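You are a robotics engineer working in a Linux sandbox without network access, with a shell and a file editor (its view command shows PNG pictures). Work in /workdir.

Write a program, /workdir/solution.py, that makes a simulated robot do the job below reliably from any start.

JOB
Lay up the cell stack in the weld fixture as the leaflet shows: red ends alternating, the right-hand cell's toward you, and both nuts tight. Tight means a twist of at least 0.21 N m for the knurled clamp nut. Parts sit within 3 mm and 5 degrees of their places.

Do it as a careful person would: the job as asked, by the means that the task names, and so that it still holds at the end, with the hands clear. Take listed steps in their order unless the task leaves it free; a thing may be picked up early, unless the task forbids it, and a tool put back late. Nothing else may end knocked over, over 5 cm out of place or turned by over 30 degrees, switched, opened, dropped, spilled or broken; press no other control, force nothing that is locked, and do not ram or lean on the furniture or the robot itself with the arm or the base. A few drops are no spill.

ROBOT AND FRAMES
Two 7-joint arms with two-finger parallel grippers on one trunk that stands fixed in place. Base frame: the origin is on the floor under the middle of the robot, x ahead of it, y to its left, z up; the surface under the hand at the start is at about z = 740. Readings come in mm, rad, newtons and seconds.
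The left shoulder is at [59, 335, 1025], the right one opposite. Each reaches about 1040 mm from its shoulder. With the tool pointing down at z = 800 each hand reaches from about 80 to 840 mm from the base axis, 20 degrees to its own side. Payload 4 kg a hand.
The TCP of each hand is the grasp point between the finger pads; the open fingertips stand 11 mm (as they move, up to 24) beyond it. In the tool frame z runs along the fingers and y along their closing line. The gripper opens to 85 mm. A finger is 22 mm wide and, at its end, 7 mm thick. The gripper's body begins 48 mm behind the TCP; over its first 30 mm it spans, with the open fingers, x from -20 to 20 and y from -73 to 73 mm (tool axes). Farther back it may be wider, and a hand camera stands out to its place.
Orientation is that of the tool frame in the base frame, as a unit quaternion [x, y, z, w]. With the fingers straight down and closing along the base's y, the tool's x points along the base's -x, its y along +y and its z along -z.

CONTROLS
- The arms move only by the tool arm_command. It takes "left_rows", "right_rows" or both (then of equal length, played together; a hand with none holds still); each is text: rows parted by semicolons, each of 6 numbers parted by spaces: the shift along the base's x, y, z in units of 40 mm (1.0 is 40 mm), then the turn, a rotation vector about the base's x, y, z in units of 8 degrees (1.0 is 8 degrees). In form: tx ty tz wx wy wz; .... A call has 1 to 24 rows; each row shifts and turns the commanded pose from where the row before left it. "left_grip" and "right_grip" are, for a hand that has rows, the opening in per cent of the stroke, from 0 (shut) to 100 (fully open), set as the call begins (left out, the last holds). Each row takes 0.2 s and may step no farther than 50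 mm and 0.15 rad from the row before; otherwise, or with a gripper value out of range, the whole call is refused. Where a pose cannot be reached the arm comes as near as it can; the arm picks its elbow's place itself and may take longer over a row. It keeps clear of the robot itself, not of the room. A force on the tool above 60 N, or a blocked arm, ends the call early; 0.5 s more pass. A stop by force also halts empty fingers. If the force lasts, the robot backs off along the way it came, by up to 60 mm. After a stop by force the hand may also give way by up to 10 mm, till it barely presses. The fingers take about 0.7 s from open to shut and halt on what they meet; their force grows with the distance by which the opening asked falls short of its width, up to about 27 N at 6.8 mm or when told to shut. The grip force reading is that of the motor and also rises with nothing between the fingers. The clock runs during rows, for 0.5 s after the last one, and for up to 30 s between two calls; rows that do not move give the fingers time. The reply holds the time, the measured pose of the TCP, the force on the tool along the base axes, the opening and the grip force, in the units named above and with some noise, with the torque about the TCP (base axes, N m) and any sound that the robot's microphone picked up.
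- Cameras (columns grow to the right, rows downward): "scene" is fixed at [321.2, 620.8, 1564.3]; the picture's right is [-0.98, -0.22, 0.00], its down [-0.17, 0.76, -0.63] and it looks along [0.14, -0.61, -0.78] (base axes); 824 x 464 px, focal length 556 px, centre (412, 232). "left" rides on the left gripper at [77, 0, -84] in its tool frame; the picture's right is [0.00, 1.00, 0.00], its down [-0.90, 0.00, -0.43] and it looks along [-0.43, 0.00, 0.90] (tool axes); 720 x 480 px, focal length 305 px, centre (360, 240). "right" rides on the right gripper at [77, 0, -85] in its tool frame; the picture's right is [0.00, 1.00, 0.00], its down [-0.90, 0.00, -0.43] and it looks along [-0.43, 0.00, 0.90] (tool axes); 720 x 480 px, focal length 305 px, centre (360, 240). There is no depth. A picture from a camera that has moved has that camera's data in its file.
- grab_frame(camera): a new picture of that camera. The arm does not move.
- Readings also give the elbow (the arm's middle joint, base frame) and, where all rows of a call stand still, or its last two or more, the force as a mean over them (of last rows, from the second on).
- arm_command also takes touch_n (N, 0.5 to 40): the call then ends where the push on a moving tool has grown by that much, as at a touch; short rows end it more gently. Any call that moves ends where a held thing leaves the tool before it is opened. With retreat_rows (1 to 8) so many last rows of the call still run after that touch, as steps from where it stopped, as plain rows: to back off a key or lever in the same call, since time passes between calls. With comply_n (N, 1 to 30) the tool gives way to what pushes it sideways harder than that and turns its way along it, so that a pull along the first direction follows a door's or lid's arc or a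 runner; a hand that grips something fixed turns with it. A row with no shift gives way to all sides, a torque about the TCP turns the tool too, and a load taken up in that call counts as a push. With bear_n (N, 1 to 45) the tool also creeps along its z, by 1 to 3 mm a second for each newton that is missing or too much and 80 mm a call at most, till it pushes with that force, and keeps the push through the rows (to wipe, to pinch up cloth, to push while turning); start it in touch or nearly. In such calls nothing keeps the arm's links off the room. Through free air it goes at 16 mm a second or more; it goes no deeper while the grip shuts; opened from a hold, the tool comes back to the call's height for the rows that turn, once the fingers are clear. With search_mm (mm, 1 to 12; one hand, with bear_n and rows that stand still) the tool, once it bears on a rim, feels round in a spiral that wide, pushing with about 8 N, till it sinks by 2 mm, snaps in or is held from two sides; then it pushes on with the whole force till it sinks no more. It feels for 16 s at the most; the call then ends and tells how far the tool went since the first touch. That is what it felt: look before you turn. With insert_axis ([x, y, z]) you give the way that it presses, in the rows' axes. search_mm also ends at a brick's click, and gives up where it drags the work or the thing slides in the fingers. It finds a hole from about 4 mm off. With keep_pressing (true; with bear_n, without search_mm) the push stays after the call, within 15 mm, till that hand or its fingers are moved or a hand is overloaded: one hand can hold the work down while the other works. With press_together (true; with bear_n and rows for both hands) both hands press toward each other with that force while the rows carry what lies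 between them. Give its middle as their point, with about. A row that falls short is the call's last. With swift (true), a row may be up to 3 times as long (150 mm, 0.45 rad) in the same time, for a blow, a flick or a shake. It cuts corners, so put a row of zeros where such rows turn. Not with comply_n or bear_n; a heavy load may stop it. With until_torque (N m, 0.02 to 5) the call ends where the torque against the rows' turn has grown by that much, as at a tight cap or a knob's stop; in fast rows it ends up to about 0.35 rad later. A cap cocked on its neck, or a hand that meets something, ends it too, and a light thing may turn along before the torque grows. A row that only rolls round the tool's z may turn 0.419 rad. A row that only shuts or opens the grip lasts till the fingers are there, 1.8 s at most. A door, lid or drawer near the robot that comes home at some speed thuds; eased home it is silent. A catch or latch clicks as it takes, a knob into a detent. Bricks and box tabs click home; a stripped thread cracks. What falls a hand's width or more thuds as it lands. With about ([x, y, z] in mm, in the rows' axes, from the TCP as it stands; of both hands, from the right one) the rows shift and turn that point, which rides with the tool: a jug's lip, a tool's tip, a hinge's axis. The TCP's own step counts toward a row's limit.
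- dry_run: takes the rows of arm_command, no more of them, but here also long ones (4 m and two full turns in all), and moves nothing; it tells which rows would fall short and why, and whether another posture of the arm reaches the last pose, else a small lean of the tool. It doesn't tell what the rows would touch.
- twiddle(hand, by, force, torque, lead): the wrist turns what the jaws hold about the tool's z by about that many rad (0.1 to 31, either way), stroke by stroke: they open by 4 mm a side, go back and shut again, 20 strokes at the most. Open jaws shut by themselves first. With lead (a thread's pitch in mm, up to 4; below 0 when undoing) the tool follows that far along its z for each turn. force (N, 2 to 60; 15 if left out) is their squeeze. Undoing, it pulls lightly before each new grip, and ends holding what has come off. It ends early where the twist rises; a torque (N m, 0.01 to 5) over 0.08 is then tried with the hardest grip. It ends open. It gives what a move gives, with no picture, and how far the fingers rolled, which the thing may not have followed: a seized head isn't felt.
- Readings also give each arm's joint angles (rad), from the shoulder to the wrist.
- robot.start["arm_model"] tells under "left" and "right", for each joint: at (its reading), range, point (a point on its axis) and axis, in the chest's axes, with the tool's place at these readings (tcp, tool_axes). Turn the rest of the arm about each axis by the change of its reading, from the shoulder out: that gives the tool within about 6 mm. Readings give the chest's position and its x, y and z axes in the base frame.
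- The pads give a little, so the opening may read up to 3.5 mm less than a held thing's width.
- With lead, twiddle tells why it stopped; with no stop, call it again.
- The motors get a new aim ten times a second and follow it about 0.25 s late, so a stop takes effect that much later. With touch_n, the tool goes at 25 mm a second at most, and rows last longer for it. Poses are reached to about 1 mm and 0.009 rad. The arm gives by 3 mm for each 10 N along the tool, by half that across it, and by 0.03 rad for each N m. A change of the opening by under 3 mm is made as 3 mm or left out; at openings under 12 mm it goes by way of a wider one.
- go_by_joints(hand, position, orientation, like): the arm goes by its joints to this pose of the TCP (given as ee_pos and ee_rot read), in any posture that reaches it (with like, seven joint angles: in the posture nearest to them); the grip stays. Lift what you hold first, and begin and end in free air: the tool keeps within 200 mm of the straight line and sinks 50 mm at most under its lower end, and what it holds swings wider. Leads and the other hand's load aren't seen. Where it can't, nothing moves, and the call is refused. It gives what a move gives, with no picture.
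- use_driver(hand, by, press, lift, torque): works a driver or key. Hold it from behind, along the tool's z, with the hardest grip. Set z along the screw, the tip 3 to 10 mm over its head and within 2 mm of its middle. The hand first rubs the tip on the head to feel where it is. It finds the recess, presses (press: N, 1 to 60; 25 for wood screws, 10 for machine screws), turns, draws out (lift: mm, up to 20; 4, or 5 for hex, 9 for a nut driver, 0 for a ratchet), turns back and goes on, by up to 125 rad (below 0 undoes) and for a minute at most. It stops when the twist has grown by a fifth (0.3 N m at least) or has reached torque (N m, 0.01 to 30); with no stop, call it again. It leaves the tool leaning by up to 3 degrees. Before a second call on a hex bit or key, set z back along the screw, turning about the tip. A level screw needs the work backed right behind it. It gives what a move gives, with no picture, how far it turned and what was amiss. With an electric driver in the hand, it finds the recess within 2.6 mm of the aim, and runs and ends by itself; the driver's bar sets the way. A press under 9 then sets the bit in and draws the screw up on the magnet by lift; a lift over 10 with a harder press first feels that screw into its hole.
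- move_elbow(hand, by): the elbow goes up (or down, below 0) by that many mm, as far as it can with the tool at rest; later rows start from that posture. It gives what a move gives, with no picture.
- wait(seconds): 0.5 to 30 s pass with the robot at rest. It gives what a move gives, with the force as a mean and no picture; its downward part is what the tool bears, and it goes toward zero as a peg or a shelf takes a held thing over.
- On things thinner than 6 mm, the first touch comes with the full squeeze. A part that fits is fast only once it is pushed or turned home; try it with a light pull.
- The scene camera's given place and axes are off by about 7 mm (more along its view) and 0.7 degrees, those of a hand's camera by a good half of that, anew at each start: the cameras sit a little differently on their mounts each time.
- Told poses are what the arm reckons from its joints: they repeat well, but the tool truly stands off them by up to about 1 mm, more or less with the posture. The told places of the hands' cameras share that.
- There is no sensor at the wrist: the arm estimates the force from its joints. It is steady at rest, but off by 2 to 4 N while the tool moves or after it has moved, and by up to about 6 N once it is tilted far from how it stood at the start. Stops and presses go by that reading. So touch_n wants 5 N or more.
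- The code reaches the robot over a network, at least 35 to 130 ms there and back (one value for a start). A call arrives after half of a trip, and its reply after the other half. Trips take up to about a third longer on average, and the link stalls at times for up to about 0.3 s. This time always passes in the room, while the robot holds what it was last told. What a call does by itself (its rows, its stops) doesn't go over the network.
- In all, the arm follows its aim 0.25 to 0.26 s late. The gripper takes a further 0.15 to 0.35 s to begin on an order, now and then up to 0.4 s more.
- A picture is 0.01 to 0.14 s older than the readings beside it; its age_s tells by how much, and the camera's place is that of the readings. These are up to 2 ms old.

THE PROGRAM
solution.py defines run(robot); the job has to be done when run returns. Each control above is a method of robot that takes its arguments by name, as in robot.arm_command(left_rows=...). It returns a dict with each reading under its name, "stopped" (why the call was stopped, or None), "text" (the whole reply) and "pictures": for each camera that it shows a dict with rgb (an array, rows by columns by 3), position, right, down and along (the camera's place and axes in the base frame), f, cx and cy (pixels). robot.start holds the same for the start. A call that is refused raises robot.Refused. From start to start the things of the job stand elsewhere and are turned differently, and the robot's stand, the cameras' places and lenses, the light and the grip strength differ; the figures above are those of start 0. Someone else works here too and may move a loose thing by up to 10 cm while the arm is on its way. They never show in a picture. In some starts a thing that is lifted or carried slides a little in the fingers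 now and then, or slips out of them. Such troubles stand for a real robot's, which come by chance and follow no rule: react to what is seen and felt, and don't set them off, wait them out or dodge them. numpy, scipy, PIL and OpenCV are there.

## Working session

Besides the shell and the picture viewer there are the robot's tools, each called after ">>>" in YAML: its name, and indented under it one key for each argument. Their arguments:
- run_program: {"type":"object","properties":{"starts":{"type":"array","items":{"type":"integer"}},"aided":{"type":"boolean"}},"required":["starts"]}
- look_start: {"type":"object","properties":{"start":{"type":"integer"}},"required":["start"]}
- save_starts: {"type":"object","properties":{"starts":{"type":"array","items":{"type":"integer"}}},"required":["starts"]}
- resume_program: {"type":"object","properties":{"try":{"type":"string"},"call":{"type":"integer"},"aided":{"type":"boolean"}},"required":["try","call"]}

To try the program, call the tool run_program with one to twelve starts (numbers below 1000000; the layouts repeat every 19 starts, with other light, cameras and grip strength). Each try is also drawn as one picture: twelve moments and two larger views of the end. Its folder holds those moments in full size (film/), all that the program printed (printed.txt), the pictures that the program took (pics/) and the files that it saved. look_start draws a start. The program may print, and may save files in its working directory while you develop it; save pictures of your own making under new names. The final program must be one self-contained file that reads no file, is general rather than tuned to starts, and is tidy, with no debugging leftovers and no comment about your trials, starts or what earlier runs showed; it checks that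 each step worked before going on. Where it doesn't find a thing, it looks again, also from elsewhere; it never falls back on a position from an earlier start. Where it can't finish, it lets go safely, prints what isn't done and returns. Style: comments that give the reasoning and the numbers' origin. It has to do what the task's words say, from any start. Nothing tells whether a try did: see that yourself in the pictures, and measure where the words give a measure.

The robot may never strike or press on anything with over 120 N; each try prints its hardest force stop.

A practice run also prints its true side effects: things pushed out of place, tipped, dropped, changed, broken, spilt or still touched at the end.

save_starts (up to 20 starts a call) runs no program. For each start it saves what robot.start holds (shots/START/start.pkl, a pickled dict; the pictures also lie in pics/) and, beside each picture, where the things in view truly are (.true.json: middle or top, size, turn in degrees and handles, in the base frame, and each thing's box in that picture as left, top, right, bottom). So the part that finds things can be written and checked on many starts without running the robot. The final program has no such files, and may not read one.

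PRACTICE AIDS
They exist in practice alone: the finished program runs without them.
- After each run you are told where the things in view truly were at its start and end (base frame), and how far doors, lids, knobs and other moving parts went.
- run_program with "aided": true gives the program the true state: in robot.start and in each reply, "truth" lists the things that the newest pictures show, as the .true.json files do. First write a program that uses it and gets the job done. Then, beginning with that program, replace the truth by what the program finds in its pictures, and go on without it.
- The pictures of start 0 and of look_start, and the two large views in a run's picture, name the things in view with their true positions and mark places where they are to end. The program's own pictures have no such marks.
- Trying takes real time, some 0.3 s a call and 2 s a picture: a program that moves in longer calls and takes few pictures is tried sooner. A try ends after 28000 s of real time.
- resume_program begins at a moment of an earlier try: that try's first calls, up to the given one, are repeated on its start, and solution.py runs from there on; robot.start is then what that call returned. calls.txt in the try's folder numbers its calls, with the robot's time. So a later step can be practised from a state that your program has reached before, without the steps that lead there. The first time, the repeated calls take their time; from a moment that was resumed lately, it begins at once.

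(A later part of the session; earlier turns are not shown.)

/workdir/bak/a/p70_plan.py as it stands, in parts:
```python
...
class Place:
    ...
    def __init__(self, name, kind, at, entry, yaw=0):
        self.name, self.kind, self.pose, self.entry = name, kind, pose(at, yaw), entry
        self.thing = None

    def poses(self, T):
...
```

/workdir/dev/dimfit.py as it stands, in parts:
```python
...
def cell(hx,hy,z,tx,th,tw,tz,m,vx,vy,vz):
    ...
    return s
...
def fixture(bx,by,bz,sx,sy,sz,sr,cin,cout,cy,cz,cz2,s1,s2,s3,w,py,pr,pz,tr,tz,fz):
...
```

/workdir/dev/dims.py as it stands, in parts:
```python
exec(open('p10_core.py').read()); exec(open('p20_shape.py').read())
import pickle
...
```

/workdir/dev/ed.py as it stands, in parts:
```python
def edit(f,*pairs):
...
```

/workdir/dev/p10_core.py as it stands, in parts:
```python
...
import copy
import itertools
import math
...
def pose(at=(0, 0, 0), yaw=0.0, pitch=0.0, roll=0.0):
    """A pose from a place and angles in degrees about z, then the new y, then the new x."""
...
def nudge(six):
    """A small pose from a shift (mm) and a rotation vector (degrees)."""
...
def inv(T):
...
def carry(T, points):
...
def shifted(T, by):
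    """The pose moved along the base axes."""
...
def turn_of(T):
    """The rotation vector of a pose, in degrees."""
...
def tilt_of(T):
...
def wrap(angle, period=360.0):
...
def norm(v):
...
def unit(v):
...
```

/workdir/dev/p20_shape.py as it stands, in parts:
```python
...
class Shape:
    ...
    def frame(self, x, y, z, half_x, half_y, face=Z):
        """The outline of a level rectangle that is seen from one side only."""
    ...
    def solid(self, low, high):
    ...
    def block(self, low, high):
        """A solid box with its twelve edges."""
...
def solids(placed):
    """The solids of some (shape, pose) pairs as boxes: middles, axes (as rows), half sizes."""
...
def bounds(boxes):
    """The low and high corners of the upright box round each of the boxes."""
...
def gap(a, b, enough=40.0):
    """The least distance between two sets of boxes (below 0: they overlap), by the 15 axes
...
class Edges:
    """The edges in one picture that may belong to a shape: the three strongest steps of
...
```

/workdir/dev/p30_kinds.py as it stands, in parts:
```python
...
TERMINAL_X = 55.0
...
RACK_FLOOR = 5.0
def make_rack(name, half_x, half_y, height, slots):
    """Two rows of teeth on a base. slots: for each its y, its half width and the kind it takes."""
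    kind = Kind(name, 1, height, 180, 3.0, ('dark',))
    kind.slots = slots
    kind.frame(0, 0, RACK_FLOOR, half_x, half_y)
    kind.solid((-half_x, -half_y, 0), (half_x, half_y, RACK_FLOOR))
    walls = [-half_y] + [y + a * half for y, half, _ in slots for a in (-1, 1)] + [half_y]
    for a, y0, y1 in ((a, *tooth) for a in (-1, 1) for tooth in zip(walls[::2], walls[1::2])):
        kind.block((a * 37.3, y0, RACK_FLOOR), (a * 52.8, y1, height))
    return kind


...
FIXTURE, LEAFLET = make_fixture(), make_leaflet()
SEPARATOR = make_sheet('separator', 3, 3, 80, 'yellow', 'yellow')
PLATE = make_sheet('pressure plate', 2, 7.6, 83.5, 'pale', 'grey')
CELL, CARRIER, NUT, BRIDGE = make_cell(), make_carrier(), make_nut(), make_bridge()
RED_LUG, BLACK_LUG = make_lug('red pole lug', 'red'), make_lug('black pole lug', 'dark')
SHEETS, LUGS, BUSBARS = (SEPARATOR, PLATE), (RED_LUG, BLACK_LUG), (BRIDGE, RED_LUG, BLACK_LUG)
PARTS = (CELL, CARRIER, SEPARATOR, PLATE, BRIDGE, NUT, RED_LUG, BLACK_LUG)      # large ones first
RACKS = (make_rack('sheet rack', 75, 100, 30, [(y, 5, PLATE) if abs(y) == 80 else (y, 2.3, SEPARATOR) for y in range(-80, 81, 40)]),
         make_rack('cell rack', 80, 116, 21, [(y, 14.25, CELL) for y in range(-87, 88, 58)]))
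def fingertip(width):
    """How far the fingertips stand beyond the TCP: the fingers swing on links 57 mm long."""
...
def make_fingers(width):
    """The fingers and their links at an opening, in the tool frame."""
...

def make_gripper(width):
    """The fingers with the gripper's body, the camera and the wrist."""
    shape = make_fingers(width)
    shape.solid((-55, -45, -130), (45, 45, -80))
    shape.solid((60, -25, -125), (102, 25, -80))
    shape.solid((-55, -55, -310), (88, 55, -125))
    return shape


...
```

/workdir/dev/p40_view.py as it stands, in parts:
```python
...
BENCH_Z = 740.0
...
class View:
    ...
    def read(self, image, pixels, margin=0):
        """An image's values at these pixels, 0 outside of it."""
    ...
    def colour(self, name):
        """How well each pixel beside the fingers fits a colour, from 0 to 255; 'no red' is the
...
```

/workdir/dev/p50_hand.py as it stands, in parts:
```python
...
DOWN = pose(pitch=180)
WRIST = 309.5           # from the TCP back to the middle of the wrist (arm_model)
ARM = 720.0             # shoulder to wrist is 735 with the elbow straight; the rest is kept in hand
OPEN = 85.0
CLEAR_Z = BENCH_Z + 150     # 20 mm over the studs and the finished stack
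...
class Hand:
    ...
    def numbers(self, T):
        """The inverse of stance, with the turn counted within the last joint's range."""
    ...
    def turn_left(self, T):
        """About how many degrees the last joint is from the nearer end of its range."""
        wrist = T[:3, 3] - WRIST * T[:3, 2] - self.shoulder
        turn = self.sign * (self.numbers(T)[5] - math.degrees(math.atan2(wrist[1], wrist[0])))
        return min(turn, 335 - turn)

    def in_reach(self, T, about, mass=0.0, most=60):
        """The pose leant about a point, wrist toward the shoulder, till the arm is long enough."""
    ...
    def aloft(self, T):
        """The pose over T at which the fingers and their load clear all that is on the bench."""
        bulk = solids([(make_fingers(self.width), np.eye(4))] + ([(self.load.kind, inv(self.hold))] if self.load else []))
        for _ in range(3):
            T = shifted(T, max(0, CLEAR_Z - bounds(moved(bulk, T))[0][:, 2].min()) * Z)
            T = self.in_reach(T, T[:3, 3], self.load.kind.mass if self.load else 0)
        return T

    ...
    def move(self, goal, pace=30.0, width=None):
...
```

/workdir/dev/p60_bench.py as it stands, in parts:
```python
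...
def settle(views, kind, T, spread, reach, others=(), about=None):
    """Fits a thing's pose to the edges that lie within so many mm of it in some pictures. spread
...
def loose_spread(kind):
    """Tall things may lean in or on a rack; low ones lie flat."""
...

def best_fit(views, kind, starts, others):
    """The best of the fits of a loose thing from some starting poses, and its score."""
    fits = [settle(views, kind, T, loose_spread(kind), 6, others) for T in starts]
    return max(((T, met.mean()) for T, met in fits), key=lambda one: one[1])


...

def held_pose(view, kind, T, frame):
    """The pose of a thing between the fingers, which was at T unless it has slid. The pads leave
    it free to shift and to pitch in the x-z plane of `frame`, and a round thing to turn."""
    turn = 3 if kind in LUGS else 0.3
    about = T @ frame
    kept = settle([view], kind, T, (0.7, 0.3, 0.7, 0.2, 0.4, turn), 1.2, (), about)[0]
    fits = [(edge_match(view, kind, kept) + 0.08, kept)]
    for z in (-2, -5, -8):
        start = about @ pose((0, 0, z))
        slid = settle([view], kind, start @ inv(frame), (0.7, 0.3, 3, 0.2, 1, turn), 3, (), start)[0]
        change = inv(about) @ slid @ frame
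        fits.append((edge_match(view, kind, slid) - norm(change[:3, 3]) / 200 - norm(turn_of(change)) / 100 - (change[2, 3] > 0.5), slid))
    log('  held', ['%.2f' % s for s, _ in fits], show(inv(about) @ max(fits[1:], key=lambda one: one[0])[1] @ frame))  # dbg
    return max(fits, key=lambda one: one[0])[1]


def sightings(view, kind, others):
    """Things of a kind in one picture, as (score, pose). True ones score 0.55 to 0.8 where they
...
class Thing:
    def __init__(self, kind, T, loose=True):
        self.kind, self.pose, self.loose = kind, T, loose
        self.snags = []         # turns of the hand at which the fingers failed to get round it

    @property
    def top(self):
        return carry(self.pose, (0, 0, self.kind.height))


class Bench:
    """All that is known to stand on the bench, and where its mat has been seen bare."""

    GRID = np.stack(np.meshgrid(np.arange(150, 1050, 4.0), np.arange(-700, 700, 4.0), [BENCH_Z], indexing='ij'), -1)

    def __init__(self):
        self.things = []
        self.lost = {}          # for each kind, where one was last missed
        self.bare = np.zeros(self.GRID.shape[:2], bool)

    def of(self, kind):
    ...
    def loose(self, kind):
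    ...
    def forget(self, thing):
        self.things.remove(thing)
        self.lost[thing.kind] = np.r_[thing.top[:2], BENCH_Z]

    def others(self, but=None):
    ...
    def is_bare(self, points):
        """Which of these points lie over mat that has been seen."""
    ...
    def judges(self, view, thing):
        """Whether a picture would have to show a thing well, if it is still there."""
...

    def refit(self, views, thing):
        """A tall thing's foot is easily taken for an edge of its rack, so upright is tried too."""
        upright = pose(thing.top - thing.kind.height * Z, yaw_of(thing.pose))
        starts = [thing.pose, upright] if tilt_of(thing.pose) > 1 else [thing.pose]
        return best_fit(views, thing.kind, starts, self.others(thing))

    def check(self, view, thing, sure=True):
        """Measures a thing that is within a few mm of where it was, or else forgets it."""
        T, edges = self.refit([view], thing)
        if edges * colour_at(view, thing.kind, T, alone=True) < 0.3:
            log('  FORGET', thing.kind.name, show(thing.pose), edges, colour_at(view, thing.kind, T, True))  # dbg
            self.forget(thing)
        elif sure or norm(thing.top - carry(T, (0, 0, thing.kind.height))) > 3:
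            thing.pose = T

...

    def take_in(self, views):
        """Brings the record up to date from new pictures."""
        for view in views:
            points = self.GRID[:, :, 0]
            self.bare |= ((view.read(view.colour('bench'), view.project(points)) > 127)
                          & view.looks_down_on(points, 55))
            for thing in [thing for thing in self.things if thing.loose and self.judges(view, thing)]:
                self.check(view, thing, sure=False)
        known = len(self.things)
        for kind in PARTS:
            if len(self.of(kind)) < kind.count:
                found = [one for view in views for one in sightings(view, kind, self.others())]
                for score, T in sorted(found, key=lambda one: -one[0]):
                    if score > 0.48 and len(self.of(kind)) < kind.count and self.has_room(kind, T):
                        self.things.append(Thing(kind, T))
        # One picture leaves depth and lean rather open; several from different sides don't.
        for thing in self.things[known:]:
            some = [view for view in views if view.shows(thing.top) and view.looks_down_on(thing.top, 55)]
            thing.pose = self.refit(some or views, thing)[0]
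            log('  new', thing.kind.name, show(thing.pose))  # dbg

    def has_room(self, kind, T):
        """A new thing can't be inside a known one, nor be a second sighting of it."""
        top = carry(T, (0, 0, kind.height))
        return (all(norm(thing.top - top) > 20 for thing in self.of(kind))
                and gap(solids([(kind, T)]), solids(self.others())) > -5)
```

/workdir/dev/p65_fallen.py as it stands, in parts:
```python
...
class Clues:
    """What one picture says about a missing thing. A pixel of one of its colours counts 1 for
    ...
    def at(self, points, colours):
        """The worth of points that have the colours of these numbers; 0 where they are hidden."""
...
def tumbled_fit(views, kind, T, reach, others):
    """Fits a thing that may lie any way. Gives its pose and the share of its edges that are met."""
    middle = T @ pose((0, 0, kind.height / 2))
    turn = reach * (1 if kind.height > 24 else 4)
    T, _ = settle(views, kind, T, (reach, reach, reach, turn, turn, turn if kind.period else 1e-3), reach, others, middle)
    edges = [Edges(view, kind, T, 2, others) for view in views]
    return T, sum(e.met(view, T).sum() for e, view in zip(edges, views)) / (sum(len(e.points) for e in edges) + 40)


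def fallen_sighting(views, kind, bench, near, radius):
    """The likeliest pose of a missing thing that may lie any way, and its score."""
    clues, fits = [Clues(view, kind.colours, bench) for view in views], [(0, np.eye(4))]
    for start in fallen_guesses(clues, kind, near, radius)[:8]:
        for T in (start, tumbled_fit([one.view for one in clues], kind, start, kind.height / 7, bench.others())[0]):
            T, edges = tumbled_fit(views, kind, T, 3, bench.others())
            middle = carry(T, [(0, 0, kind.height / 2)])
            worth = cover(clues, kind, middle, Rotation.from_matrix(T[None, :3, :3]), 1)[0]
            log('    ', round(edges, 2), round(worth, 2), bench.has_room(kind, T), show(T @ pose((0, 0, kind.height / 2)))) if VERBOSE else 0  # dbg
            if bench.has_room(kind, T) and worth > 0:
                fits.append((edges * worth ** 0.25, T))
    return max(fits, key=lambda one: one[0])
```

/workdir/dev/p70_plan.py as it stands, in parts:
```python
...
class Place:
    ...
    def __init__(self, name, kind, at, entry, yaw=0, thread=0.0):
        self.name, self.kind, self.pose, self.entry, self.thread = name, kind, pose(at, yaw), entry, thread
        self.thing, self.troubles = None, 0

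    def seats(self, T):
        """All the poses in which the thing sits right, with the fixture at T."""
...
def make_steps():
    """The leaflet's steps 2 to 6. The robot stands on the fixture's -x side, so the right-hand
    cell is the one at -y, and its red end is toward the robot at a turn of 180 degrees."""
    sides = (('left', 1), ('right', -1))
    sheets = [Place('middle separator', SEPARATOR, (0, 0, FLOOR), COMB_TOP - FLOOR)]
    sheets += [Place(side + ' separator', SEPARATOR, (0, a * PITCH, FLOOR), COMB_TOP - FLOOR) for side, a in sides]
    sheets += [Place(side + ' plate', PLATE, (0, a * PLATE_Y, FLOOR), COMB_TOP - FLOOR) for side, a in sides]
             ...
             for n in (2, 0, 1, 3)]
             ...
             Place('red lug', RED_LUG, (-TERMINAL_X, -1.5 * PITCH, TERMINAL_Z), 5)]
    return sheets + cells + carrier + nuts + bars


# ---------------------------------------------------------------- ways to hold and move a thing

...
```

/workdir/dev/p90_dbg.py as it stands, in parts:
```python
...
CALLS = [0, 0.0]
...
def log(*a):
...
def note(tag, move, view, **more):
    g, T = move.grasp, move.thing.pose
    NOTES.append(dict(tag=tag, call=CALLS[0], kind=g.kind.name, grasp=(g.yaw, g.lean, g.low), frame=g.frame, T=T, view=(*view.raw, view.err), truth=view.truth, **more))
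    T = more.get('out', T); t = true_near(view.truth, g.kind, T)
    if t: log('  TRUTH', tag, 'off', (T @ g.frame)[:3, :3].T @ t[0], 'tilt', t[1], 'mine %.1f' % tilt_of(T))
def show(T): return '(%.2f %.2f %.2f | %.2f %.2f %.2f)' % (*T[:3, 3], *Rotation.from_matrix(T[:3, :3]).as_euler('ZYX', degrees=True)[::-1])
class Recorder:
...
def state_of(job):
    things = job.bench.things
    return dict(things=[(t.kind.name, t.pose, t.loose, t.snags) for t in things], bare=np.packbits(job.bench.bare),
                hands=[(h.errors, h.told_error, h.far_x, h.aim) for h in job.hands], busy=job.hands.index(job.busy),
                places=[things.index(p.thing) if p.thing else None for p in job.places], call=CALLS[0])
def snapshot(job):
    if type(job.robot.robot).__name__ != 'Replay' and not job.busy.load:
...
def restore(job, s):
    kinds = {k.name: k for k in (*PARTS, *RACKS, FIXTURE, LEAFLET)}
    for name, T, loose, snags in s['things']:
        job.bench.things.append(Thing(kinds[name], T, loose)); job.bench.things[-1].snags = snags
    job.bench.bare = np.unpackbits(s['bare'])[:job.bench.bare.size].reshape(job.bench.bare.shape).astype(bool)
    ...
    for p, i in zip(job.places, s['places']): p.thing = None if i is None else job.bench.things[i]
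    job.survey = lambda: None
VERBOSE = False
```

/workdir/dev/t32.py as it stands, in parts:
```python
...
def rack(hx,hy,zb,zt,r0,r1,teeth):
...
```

View /workdir/v/m.png

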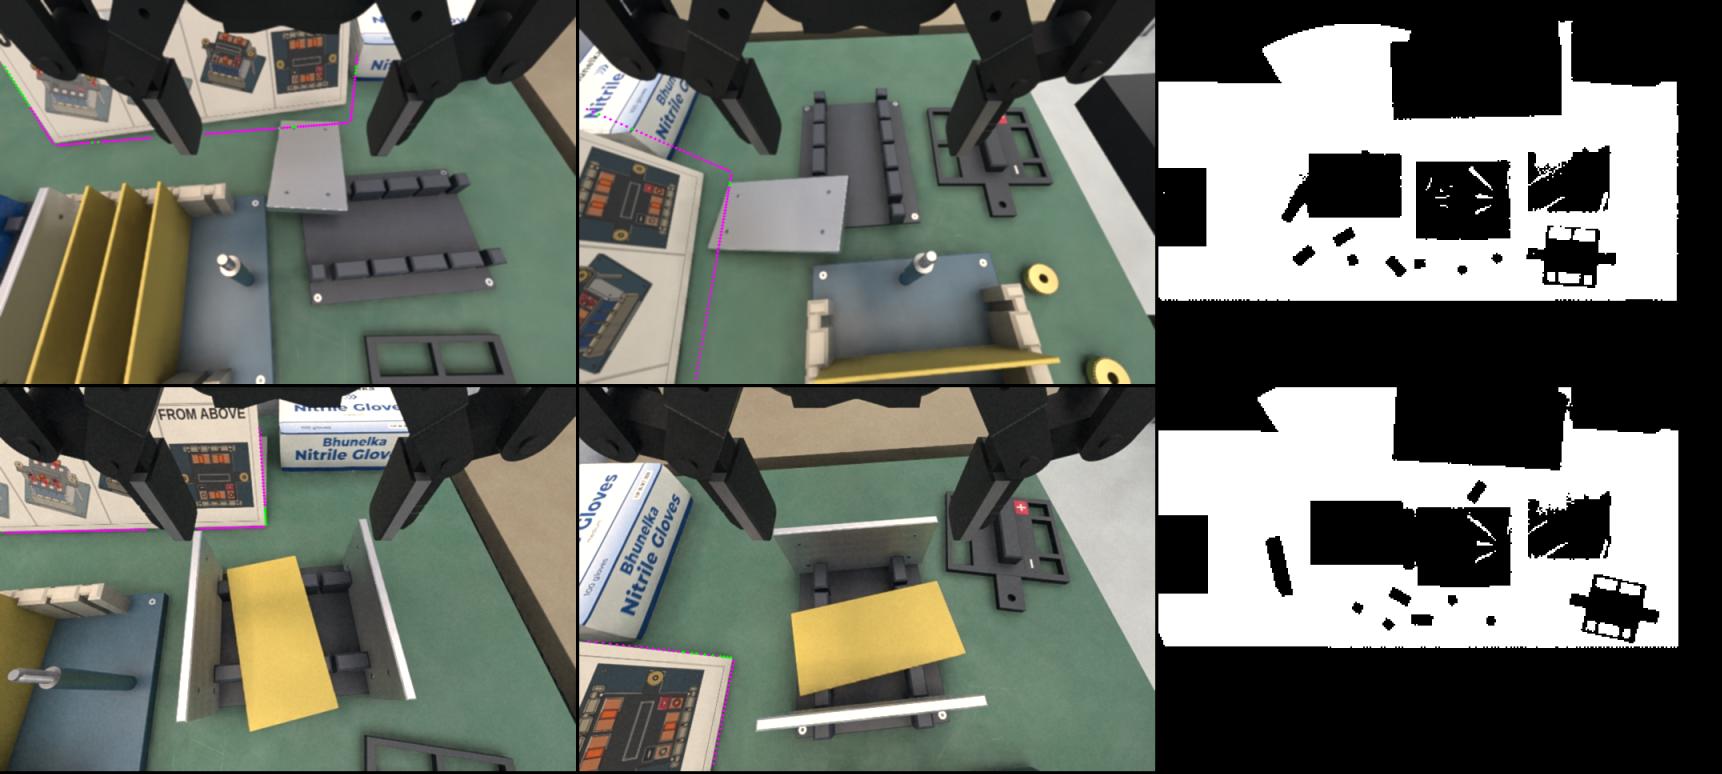

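```bash
cd /workdir/dev && python3 - <<'EOF'
s=open('p70_plan.py').read()
head=s[:s.index('# ---------------------------------------------------------------- ways to hold')]
head=head.replace("    return sheets + cells + carrier + nuts + bars\n","    return sheets, cells, carrier, nuts, bars\n").replace("        self.thing, self.troubles = None, 0\n","        self.thing = None\n")
body='''# ---------------------------------------------------------------- ways to hold a thing

PICK_PLAY, PUT_PLAY = 14.0, 8.0


def opening(width, play):
    """Openings under 12 mm are reached by way of a wider one, so none is used."""
    return min(max(14.0, width + play), OPEN)


class Grasp:
    """A way to hold a thing. side is a pose on its surface, with z pointing out of it: the fingers
    close along its y and reach `depth` mm past it. lean tips the wrist toward the camera's side.
    use: 'place' if the thing can go into its place so, 'lift' if it can only be taken elsewhere
    or handed over, 'raise' if it can only be tipped upright."""

    def __init__(self, kind, side, width, depth, lean, cost, use, sink=0.0):
        self.kind, self.side, self.width, self.depth, self.lean = kind, side, width, depth, lean
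        self.cost, self.use = cost, use
        self.sink = sink            # how much deeper the fingers feel for what is behind a thin edge
        self.frame = side @ pose((0, 0, -depth / 2))
        # The fingers are 22 mm wide, so with a lean it is their corner that reaches the depth.
        sine, cosine = abs(math.sin(math.radians(lean))), math.cos(math.radians(lean))
        beyond = max(0, depth / 2 - 11 * sine) / max(cosine, 1e-6)
        aside = math.copysign(max(0, 11 - depth / max(2 * sine, 1e-6)), lean)
        self.pose = self.frame @ pose(pitch=-lean) @ DOWN @ pose((-aside, 0, beyond - fingertip(width)))
        self.out = self.pose[:3, :3].T @ side[:3, 2]        # away from the thing, in the tool frame
        self.way = [pose(self.out * (depth + 8)), np.eye(4)]

    def hooked(self, sign):
        """The same for a thing that only just fits between the fingers: tilted by 10 degrees, one
        finger comes down beside it and pushes it along, while the other is lowered behind it."""
        tip = np.array([0, sign * OPEN / 2, fingertip(OPEN)])
        tilted = pose(tip, roll=10 * sign) @ pose(-tip)
        grasp = copy.copy(self)
        grasp.way = [shifted(tilted, self.out * (self.depth + 8) + 4 * sign * Y), shifted(tilted, 4 * sign * Y),
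                     shifted(tilted, -sign * Y), pose(-4 * sign * Y)]
        return grasp


def top_grasps(kind, sides, depths, best_lean, x=0.0, leans=range(-48, 49, 6)):
    """From above. sides: the turn of the fingers, and the thing's width there. A bridge's block
    is held well enough across its corners to be taken out of a tight spot."""
    return [Grasp(kind, pose((x, 0, kind.height), yaw), width, depth, lean,
                  abs(lean - best_lean) / 12 + (lean / 25) ** 4 + depths.index(depth) + abs(x) / 20 + 3 * askew,
                  'lift' if askew or abs(x) > 35 else 'place')
            for yaw, width in sides for askew in [kind is BRIDGE and yaw % 90 > 0] for depth in depths for lean in leans]


def rim_grasps(kind, width, depth):
    """By its faces, anywhere round the rim of a sheet or a cell."""
    half, leans = kind.boxes[0][1][0], range(-45, 46, 15)
    grasps = [grasp for x in (-60, -32, 32, 60) for grasp in top_grasps(kind, ((0, width), (180, width)), (depth,), 0, x, leans)]
    sides = [(pose((x, 0, 0), roll=180), x) for x in (-60, -32, 0, 32, 60)]
    sides += [(pose((a * half, 0, kind.height / 2 + z), pitch=90 * a), half) for a in (-1, 1) for z in (-24, 0, 24)]
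    return grasps + [Grasp(kind, side @ pose(yaw=yaw), width, depth, lean, abs(x) / 20 + (lean / 40) ** 2, 'lift')
                     for side, x in sides for yaw in (0, 180) for lean in leans]


def edge_grasps(kind, width, thickness):
    """Across a sheet that lies on its face, with the fingertips 1.5 mm short of what it lies on,
    or, where it lies hollow, past it."""
    grasps = []
    for a, x, yaw, lean in itertools.product((-1, 1), range(-48, 49, 16), (0, 180), range(-30, 31, 10)):
        side = pose((x, a * thickness / 2, kind.height / 2), roll=-90 * a) @ pose(yaw=yaw)
        cost = 2 + abs(x) / 25
        grasps.append(Grasp(kind, side, width, thickness - 1.5, lean, cost + abs(lean) / 4, 'lift', 6 * (thickness < 5)))
        grasps += [Grasp(kind, side, width, thickness + abs(lean) / 3, lean, cost + abs(lean) / 20, 'lift')] * (lean != 0)
    return grasps if width < OPEN - 4 else [grasp.hooked(sign) for grasp in grasps for sign in (-1, 1)]


def terminal_grasps():
    """A lying cell is too wide for the hand, but a terminal stands out by 3 mm, which is enough to
    raise it by. The more the tool leans, the more of the pads' side edges bears on it."""
    return [Grasp(CELL, pose((a * TERMINAL_X, 0, 94.2), yaw) @ pose((math.copysign(7, lean), 0, 0)), 20, 2.2, lean,
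                  (90 - abs(lean)) / 15, 'raise', 2.5)
            for a in (-1, 1) for yaw in (90, 270) for lean in (-88, -75, -60, -45, 45, 60, 75, 88)]


ROUND = range(0, 360, 30)
GRASPS = {SEPARATOR: top_grasps(SEPARATOR, ((0, 3), (180, 3)), (22,), 18),
          PLATE: top_grasps(PLATE, ((0, 8), (180, 8)), (19.5, 11.5), 18),
          CELL: top_grasps(CELL, ((0, 26), (180, 26)), (14,), 12),
          CARRIER: top_grasps(CARRIER, ((90, 22), (270, 22)), (14,), 0),
          NUT: top_grasps(NUT, [(yaw, 30) for yaw in ROUND], (11.5,), 0),
          BRIDGE: top_grasps(BRIDGE, [(yaw, norm(np.abs(pose(yaw=yaw)[:2, 1]) @ (24, 16))) for yaw in ROUND], (12.5,), 0),
          RED_LUG: top_grasps(RED_LUG, [(yaw, 15.5) for yaw in ROUND], (14.7,), 0),
          BLACK_LUG: top_grasps(BLACK_LUG, [(yaw, 15.5) for yaw in ROUND], (14.7,), 0)}
# Further ones for things that have fallen.
RESCUES = {SEPARATOR: rim_grasps(SEPARATOR, 3, 18) + edge_grasps(SEPARATOR, 80, 3),
           PLATE: rim_grasps(PLATE, 8, 18) + edge_grasps(PLATE, 84, 8),
           CELL: rim_grasps(CELL, 26, 26) + terminal_grasps(),
           BRIDGE: [Grasp(BRIDGE, pose(yaw=yaw, roll=180), 52, 12, lean, 0, 'lift') for yaw in (0, 180) for lean in range(-48, 49, 12)]}


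def strain(hand, T, kind):
    """A cost for coming near the end of the arm's reach or of its last joint's range."""
    slack = hand.slack(T, kind.mass)
    turn = hand.turn_left(T) if slack >= 0 else -90
    if turn < -10:
        return math.inf
    return max(0, 2 - slack / 20) + max(0, 2 - turn / 8) + abs(hand.numbers(T)[5]) / 600


def clearance(poses, widths, obstacles):
    """The least room that the gripper has at these poses and openings; none if it is in the bench."""
    boxes = solids([(make_gripper(width), T) for T in poses for width in widths])
    return gap(boxes, obstacles, 10.0) if bounds(boxes)[0][:, 2].min() > BENCH_Z - 1 else 0


def crowding(room):
    return math.inf if room < 1.0 else max(0, 8 - room) / 3


def pick_pose(hand, grasp, T):
    """A far thing may be taken a little askew; the fingers square it up as they shut."""
    return hand.in_reach(T @ grasp.pose, carry(T, grasp.frame[:3, 3]), grasp.kind.mass, 8)


def pick_costs(hands, bench, thing, obstacles):
    """What it costs to take up a thing, for each hand and grasp that can."""
    kind, T, costs = thing.kind, thing.pose, {}
    for hand, grasp in itertools.product(hands, GRASPS[kind] + RESCUES.get(kind, []) * thing.fallen):
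        tool = T @ grasp.pose
        if tool[2, 2] > 0.1 or hand.slack(tool, kind.mass) < -45:
            continue
        tool = pick_pose(hand, grasp, T)
        cost = grasp.cost + strain(hand, tool, kind) + norm(turn_of(inv(tool) @ T @ grasp.pose))
        cost += sum(5 for snag in bench.snags if norm(snag[:3, 3] - tool[:3, 3]) < 15 and abs(snag[:3, 1] @ tool[:3, 1]) > 0.8)
        widths = grasp.width, opening(grasp.width, PICK_PLAY)
        room = clearance([tool], widths, obstacles) if cost < math.inf else 0
        if thing.fallen and room >= 1:
            way = [tool @ step for step in grasp.way]
            above = [shifted(way[0], z * Z) for z in range(0, 140, 20)]
            room = min(room, clearance(way + above, widths[1:], obstacles), 4 * clearance(above, widths[1:], solids([(kind, T)])))
            cost += 4 * (1 + tool[2, 2]) ** 2
        if room >= 1:
            costs[hand, grasp] = cost + crowding(room)
    return costs


def put_costs(holds, T, entry, obstacles, short=0.0):
    """The same for setting a thing down at T, or letting it go so many mm short of that."""
    costs = {}
    for hand, grasp in holds:
        tool = T @ grasp.pose
        cost = strain(hand, shifted(tool, (entry + 15) * Z), grasp.kind) if tool[2, 2] < -0.4 else math.inf
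        if cost < math.inf:
            cost += crowding(clearance([shifted(tool, short * Z)], (grasp.width, opening(grasp.width, PUT_PLAY)), obstacles))
        if cost < math.inf:
            costs[hand, grasp] = cost
    return costs


def place_costs(holds, place, fixture, obstacles):
    """For each hand and grasp: (the cost of filling a place, the thing's pose there)."""
    # A nut is spun down about the tool's axis, and the wrist needs room to turn.
    holds = [(hand, grasp) for hand, grasp in holds if grasp.use == 'place' and not (place.kind is NUT and grasp.lean)]
    ways = {}
    for T in place.seats(shifted(fixture, place.thread * Z)):
        for (hand, grasp), cost in put_costs(holds, T, place.entry, obstacles, 20 * (place.kind is CELL)).items():
            if place.kind is NUT:
                cost += (170 - hand.turn_left(T @ grasp.pose)) / 40
            ways.setdefault((hand, grasp), []).append((cost, T))
    return ways


# ---------------------------------------------------------------- ways to move a thing

class Move:
    """A hand takes a thing from its origin to a goal: its place, a free spot, or, with relay,
    the other hand, which then takes it to its place."""

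    def __init__(self, cost, hand, grasp, thing, goal, place=None, relay=False):
        self.cost, self.hand, self.grasp, self.thing = cost, hand, grasp, thing
        self.origin, self.goal, self.place, self.relay = thing.pose, goal, place, relay


AWKWARD = 7.0       # an easy move costs 0 to 3


class Planner:
    """The moves that there are for one thing, as the bench stands."""

    def __init__(self, hands, bench, thing):
        self.hands, self.bench, self.thing, self.kind = hands, bench, thing, thing.kind
        self.fixture = bench.of(FIXTURE)[0].pose
        self.obstacles = solids(bench.others(thing))
        self.picks = pick_costs(hands, bench, thing, self.obstacles) if thing.loose else {}
        self.lifts = {hold: cost for hold, cost in self.picks.items() if hold[1].use != 'raise'}

    def direct(self, place):
        """To its place in one go, with no more turning on the way than is needed."""
        return [Move(self.picks[hand, grasp] + cost + abs(turn) / 150, hand, grasp, self.thing, T, place)
                for (hand, grasp), ways in place_costs(self.picks, place, self.fixture, self.obstacles).items()
                for cost, T in ways for turn in [hand.numbers(T @ grasp.pose)[5] - hand.numbers(self.thing.pose @ grasp.pose)[5]]]

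    def free_spots(self, rest):
        """Poses on bare mat with room round them, those nearest to the fixture's front first."""
        low, high = bounds(solids([(self.kind, rest)]))
        low, high = low.min(0) - 12, high.max(0) + 12
        foot = np.array(list(itertools.product(np.arange(low[0], high[0] + 4, 5), np.arange(low[1], high[1] + 4, 5), [0])))
        places = carry(self.fixture, list(itertools.product(range(-300, 61, 20), range(-400, 501, 20), [0])))
        places = places[np.argsort(np.linalg.norm(places - carry(self.fixture, (-190, 0, 0)), axis=1))]
        yaws = range(0, 360 if self.thing.fallen else self.kind.period or 90, 90)
        bare = np.array([self.bench.is_bare(places[:, None] + carry(pose(yaw=yaw), foot)).all(1) for yaw in yaws])
        for i, j in zip(*np.nonzero(bare.T)):
            T = pose(places[i], yaws[j]) @ rest
            if gap(solids([(self.kind, T)]), self.obstacles) > 20:
                yield T

    def staging(self, place):
        """Upright onto a free spot, from which it can go to its place. Sheets don't stand by themselves."""
        finals = place_costs(list(itertools.product(self.hands, GRASPS[self.kind])), place, self.fixture, self.obstacles)
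        moves, spots = [], 0
        for T in itertools.islice(self.free_spots(np.eye(4)), 200 * bool(self.lifts and finals and self.kind not in SHEETS)):
            puts = put_costs(self.lifts, T, 0, self.obstacles)
            again = pick_costs(self.hands, self.bench, Thing(self.kind, T), self.obstacles) if puts else {}
            rest = min((again[hold] + cost for hold in again for cost, _ in finals.get(hold, ())), default=None)
            if rest is not None:
                moves += [Move(self.picks[hold] + cost + rest, *hold, self.thing, T) for hold, cost in puts.items()]
                spots += 1
                if spots == 12:
                    break
        return moves

    def rolling(self):
        """A bridge that lies on its back is first laid on its side."""
        rests = [pose((0, 0, 12), pitch=a * 90) for a in (-1, 1)] * (self.kind is BRIDGE and tilt_of(self.thing.pose) > 110)
        return [Move(self.picks[hold] + cost, *hold, self.thing, T) for rest in rests
                for T in itertools.islice(self.free_spots(rest), 12) for hold, cost in put_costs(self.lifts, T, 0, self.obstacles).items()]

    def raising(self):
        """A lying cell is tipped up about the lower edge of its foot."""
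        moves = []
        for (hand, grasp), cost in self.picks.items():
            arc = rising(self.thing.pose) if grasp.use == 'raise' else ()
            if arc and gap(solids([(CELL, T) for T in arc[3:]]), self.obstacles) > -2:
                tools = [T @ grasp.pose for T in arc] + [arc[-1] @ grasp.pose @ pose((0, 0, -40))]
                cost += max(strain(hand, T, CELL) for T in tools) + crowding(clearance(tools, (34,), self.obstacles))
                moves += [Move(cost + 3, hand, grasp, self.thing, arc[-1])] * (cost < math.inf)
        return moves

    def takings(self, taker, place):
        """The second halves of a hand-over: the best few moves with each of the three grips along the top."""
        grasps = [grasp for grasp in GRASPS[self.kind] + RESCUES[self.kind] if grasp.lean in (-30, -15, 0, 12, 15, 24, 30)]
        moves = [Move(cost + grasp.cost, taker, grasp, self.thing, T, place) for (_, grasp), ways
                 in place_costs([(taker, grasp) for grasp in grasps], place, self.fixture, self.obstacles).items()
                 for cost, T in [min(ways, key=lambda way: way[0])]]
        return sorted(moves, key=lambda move: move.cost)

    def meetings(self, giver, hold, width, takings):
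        """(cost, the thing's pose, taking) for handing it over above the fixture. Both tools lean
        alike, each with its wrist on its own side."""
        found, grip = [], solids([(make_gripper(w), hold @ pose((0, 0, -z))) for w, z in ((width, 0), (OPEN, 0), (OPEN, 40))])
        for taking in takings:
            grasp = taking.grasp
            room = gap(solids([(make_gripper(grasp.width + 20), grasp.pose @ pose((0, 0, -z))) for z in (0, 30)]), grip, 15)
            a, b = hold[:3, 2], grasp.pose[:3, 2]
            if room < 4 or a @ b > 0.7:
                continue
            left, up = unit(b - a) * giver.sign, -unit(a + b + 1e-3 * np.cross(a, X))
            up = unit(up - left * (up @ left))
            level = np.eye(4)
            level[:3, :3] = np.cross(left, up), left, up
            for yaw, pitch in itertools.product((0, -25, 25), (0, -20, -40)):
                T = pose((self.fixture[0, 3] - 30, 0, CLEAR_Z + 90), yaw, pitch) @ level @ pose(-self.kind.height / 2 * Z)
                cost = strain(giver, T @ hold, self.kind) + strain(taking.hand, T @ grasp.pose, self.kind)
                if cost < math.inf:
                    found.append((cost + taking.cost + (15 - room) / 5 + (abs(yaw) + abs(pitch + 20)) / 40, T, taking))
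        return sorted(found, key=lambda one: one[0])

    def relays(self, place):
        """To the other hand, which can take it as it has to be held for its place."""
        moves = []
        for giver, taker in (self.hands, self.hands[::-1]) if self.kind in (*SHEETS, CELL) else ():
            grasps = sorted((grasp for hand, grasp in self.lifts if hand is giver), key=lambda grasp: self.picks[giver, grasp])
            takings = self.takings(taker, place) if grasps else []
            for grasp in grasps[:12]:
                moves += [Move(self.picks[giver, grasp] + cost + 2, giver, grasp, self.thing, T, place, relay=True)
                          for cost, T, _ in self.meetings(giver, grasp.pose, grasp.width, takings)[:1]]
        return moves

    def slot(self, hand, grasp):
        """The pose in a free slot of its rack that is easiest to reach, if there is one."""
        slots = [thing.pose @ pose((0, y, RACK_FLOOR), yaw) for thing in self.bench.things if thing.kind in RACKS
                 for y, _, kind in thing.kind.slots if kind is self.kind for yaw in (0, 180)]
        costs = [(cost, T) for T in slots if gap(solids([(self.kind, T)]), self.obstacles) > -1
                 for cost in put_costs([(hand, grasp)], T, 30, self.obstacles).values()]
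        return min(costs, key=lambda one: one[0], default=(0, None))[1]

    def way_out(self, grasp):
        """A first step, straight up or toward the hand, after which the thing can rise freely."""
        T = self.thing.pose
        steps = [40 * unit(Z + share * (T @ grasp.side)[:3, 2]) for share in (0, 0.5, 2)]
        return max(steps, key=lambda step: min(-1, gap(solids([(self.kind, shifted(T, by)) for by in (
            step / 4, step / 2, step, step + 30 * Z, step + 60 * Z)]), self.obstacles)))


def rising(T):
    """The poses of a lying cell as it is tipped upright, or none if its foot's edge isn't level."""
    edge = min(carry(T, [(0, y, 0) for y in (-13, 13)]), key=lambda point: point[2])
    if abs(T[2, 0]) > 0.1 or not 30 < tilt_of(T) < 100:
        return []
    turn = unit(np.cross(T[:3, 2], Z)) * tilt_of(T)
    return [nudge([*edge, *turn * share]) @ shifted(T, -edge) for share in np.linspace(0, 1, 16)]


def hemmed_in(hands, bench, fixture, places):
    """The low things that will be much harder to get at once the stack stands beside them."""
    stack = [(place.kind, place.seats(fixture)[0]) for place in places if place.kind in (PLATE, CELL, CARRIER)]
    for thing in [thing for kind in (NUT, *BUSBARS) for thing in bench.loose(kind)]:
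        now = bench.others(thing)
        later = stack + [(kind, T) for kind, T in now if kind not in (*SHEETS, CELL, CARRIER)]
        costs = [min(pick_costs(hands, bench, thing, solids(some)).values(), default=99) for some in (now, later)]
        log("  hemmed?", thing.kind.name, costs) if costs[1] > 4 else 0  # dbg
        if costs[1] > costs[0] + 2.5:
            yield thing
'''
open('p70_plan.py','w').write(head+body)

from ed import edit
edit('p30_kinds.py',('''        kind.block((a * 37.3, y0, RACK_FLOOR), (a * 52.8, y1, height))
''','''        kind.block((a * 37.3, y0, RACK_FLOOR), (a * 52.8, y1, height))
        kind.solid((a * 39, y0 + 1.5, height), (a * 51, y1 - 1.5, height + 2.7))        # the chamfered top
'''),
("def make_gripper(width):","@functools.lru_cache(64)\ndef make_gripper(width):"))
edit('p10_core.py',("import itertools","import functools\nimport itertools"))
edit('p50_hand.py',('''        """About how many degrees the last joint is from the nearer end of its range."""
        wrist = T[:3, 3] - WRIST * T[:3, 2] - self.shoulder
        turn = self.sign * (self.numbers(T)[5] - math.degrees(math.atan2(wrist[1], wrist[0])))
        return min(turn, 335 - turn)
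''','''        """About how many degrees the last joint is from the nearer end of its range, with the
        elbow straight up. Its turn is that of the forearm as seen along the tool."""
        wrist = T[:3, 3] - WRIST * T[:3, 2] - self.shoulder
        way, far = unit(wrist), norm(wrist)
        along = (UPPER_ARM ** 2 - FOREARM ** 2 + far ** 2) / (2 * far)
        elbow = along * way + math.sqrt(max(UPPER_ARM ** 2 - along ** 2, 0)) * unit(Z - way * way[2])
        x, y, _ = (wrist - elbow) @ T[:3, :3]
        return 167.5 - abs(wrap(self.sign * math.degrees(math.atan2(-y, -x)) - 167.5))
'''),
('''WRIST = 309.5           # from the TCP back to the middle of the wrist (arm_model)
ARM = 720.0             # shoulder to wrist is 735 with the elbow straight; the rest is kept in hand
''','''UPPER_ARM, FOREARM, WRIST = 421.0, 314.0, 309.5     # shoulder, elbow, wrist, TCP (from arm_model)
ARM = UPPER_ARM + FOREARM - 15                      # the elbow is never quite straight
'''),
("bulk = solids([(make_fingers(self.width), np.eye(4))]","bulk = solids([(make_gripper(round(self.width)), np.eye(4))]"))
edit('p60_bench.py',('''        self.kind, self.pose, self.loose = kind, T, loose
        self.snags = []         # turns of the hand at which the fingers failed to get round it

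''','''        self.kind, self.pose, self.loose = kind, T, loose
        self.views = []         # the pictures in which it was found after a fall

    @property
    def fallen(self):
        """Whether it is loose, and neither stands on the mat nor in or on the edge of a rack."""
        return self.loose and bool(tilt_of(self.pose) > 8 or self.pose[2, 3] > BENCH_Z + RACK_FLOOR + 5)

    @property
    def middle(self):
        return carry(self.pose, (0, 0, self.kind.height / 2))

'''),
('''        self.lost = {}          # for each kind, where one was last missed
''','''        self.lost = {}          # for each kind, where one was last missed
        self.snags = []         # tool poses at which the fingers failed to get round a thing
'''),
("np.r_[thing.top[:2], BENCH_Z]","np.r_[thing.middle[:2], BENCH_Z]"),
('''def best_fit(views, kind, starts, others):
    """The best of the fits of a loose thing from some starting poses, and its score."""
    fits = [settle(views, kind, T, loose_spread(kind), 6, others) for T in starts]
''','''def known_spread(kind):
    """Once a thing has been measured from several sides, a single picture may move it along the
    bench but hardly up, nor pitch it."""
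    return np.array(loose_spread(kind)) * (1, 1, 0.12, 1, 0.2, 1)


def best_fit(views, kind, starts, others, spread=loose_spread):
    """The best of the fits of a loose thing from some starting poses, and its score."""
    fits = [settle(views, kind, T, spread(kind), 6, others) for T in starts]
'''),
('''    def refit(self, views, thing):''','''    def refit(self, views, thing, spread=loose_spread):'''),
("starts, self.others(thing))","starts, self.others(thing), spread)"),
("self.refit([view], thing)","self.refit([view], thing, known_spread)"),
('''    def take_in(self, views):
        """Brings the record up to date from new pictures."""
''','''    def missing(self):
        return [kind for kind in PARTS if len(self.of(kind)) < kind.count]

    def take_in(self, views):
        """Brings the record of the standing things up to date from new pictures."""
'''),
("if thing.loose and self.judges(view, thing)]","if thing.loose and not thing.fallen and self.judges(view, thing)]"),
('''        for kind in PARTS:
            if len(self.of(kind)) < kind.count:
                found = [one for view in views for one in sightings(view, kind, self.others())]
                for score, T in sorted(found, key=lambda one: -one[0]):
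                    if score > 0.48 and len(self.of(kind)) < kind.count and self.has_room(kind, T):
                        self.things.append(Thing(kind, T))
''','''        for kind in self.missing():
            found = [one for view in views for one in sightings(view, kind, self.others())]
            for score, T in sorted(found, key=lambda one: -one[0]):
                if score > 0.48 and len(self.of(kind)) < kind.count and self.has_room(kind, T):
                    self.things.append(Thing(kind, T))
'''),
('''            thing.pose = self.refit(some or views, thing)[0]
            log('  new', thing.kind.name, show(thing.pose))  # dbg
''','''            thing.pose = self.refit(some or views, thing)[0]
            edges = edges_met(some or views, thing.kind, thing.pose, self.others(thing))
            log('  new', thing.kind.name, show(thing.pose), round(edges, 2))  # dbg
            if edges < 0.35 or thing.fallen:
                self.forget(thing)
'''),
('''def held_pose(''','''def edges_met(views, kind, T, others):
    """The share of a thing's edge points that are met, over several pictures."""
    met = np.concatenate([Edges(view, kind, T, 2, others).met(view, T) for view in views])
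    return met.sum() / (len(met) + 10)


def held_pose('''),
('''        """A new thing can't be inside a known one, nor be a second sighting of it."""
''','''        """A new thing can't be inside a known one, nor be a second sighting of it. The leaflet
        may have given way."""
'''),
("solids(self.others())) > -5","solids([one for one in self.others() if one[0] is not LEAFLET])) > -5"))
edit('p65_fallen.py',('''    edges = [Edges(view, kind, T, 2, others) for view in views]
    return T, sum(e.met(view, T).sum() for e, view in zip(edges, views)) / (sum(len(e.points) for e in edges) + 40)
''','''    return T, edges_met(views, kind, T, others)
'''),
('''    return max(fits, key=lambda one: one[0])
''','''    score, T = max(fits, key=lambda one: one[0])
    # Sheets and nuts are the same either way up.
    flip = kind in (*SHEETS, NUT) and T[2, 2] < 0
    return score, T @ pose((0, 0, kind.height), roll=180) if flip else T


def hunches(views, kind, bench):
    """The three spots on the bench over which the pictures agree best on a missing thing's colour."""
    votes = np.zeros((3, *bench.bare.shape), np.float32)
    for view in views:
        clues = Clues(view, kind.colours[:1], bench)
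        votes += [clues.at(np.float32(bench.GRID[:, :, 0] + z * Z), 0) for z in (10, 30, 60)]
    votes = cv2.GaussianBlur(np.maximum(votes.max(0), 0), (0, 0), kind.height / 25)
    for _ in range(3):
        spot = bench.GRID[np.unravel_index(votes.argmax(), votes.shape)][0]
        votes[np.linalg.norm(bench.GRID[:, :, 0] - spot, axis=2) < 120] = 0
        yield spot
'''))
edit('p90_dbg.py',("t.loose, t.snags)","t.loose)"),("for name, T, loose, snags in s['things']:\n        job.bench.things.append(Thing(kinds[name], T, loose)); job.bench.things[-1].snags = snags","for name, T, loose, *_ in s['things']:\n        job.bench.things.append(Thing(kinds[name], T, loose))"),
("grasp=(g.yaw, g.lean, g.low)","grasp=gshow(g)"),
("def show(T):","def gshow(g): return '%s side %s w %.0f depth %.1f lean %d' % (g.use, np.round([*g.side[:3, 3], *Rotation.from_matrix(g.side[:3, :3]).as_rotvec(degrees=True)]).astype(int), g.width, g.depth, g.lean)\ndef show(T):"),
("    job.survey = lambda: None","""    for r, at in zip(RACKS, ((45.6, -260.2, 0), (35.4, 270, 0))):
        if not job.bench.of(r): job.bench.things.append(Thing(r, job.fixture.pose @ pose(at), False))
    job.bench.lost.update({kinds[k]: v for k, v in s.get('lost', {}).items()})
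    job.survey = lambda: None"""),
("call=CALLS[0])\ndef snapshot","call=CALLS[0], lost={k.name: v for k, v in job.bench.lost.items()})\ndef snapshot"))
EOF
```

```text
(no output)
```

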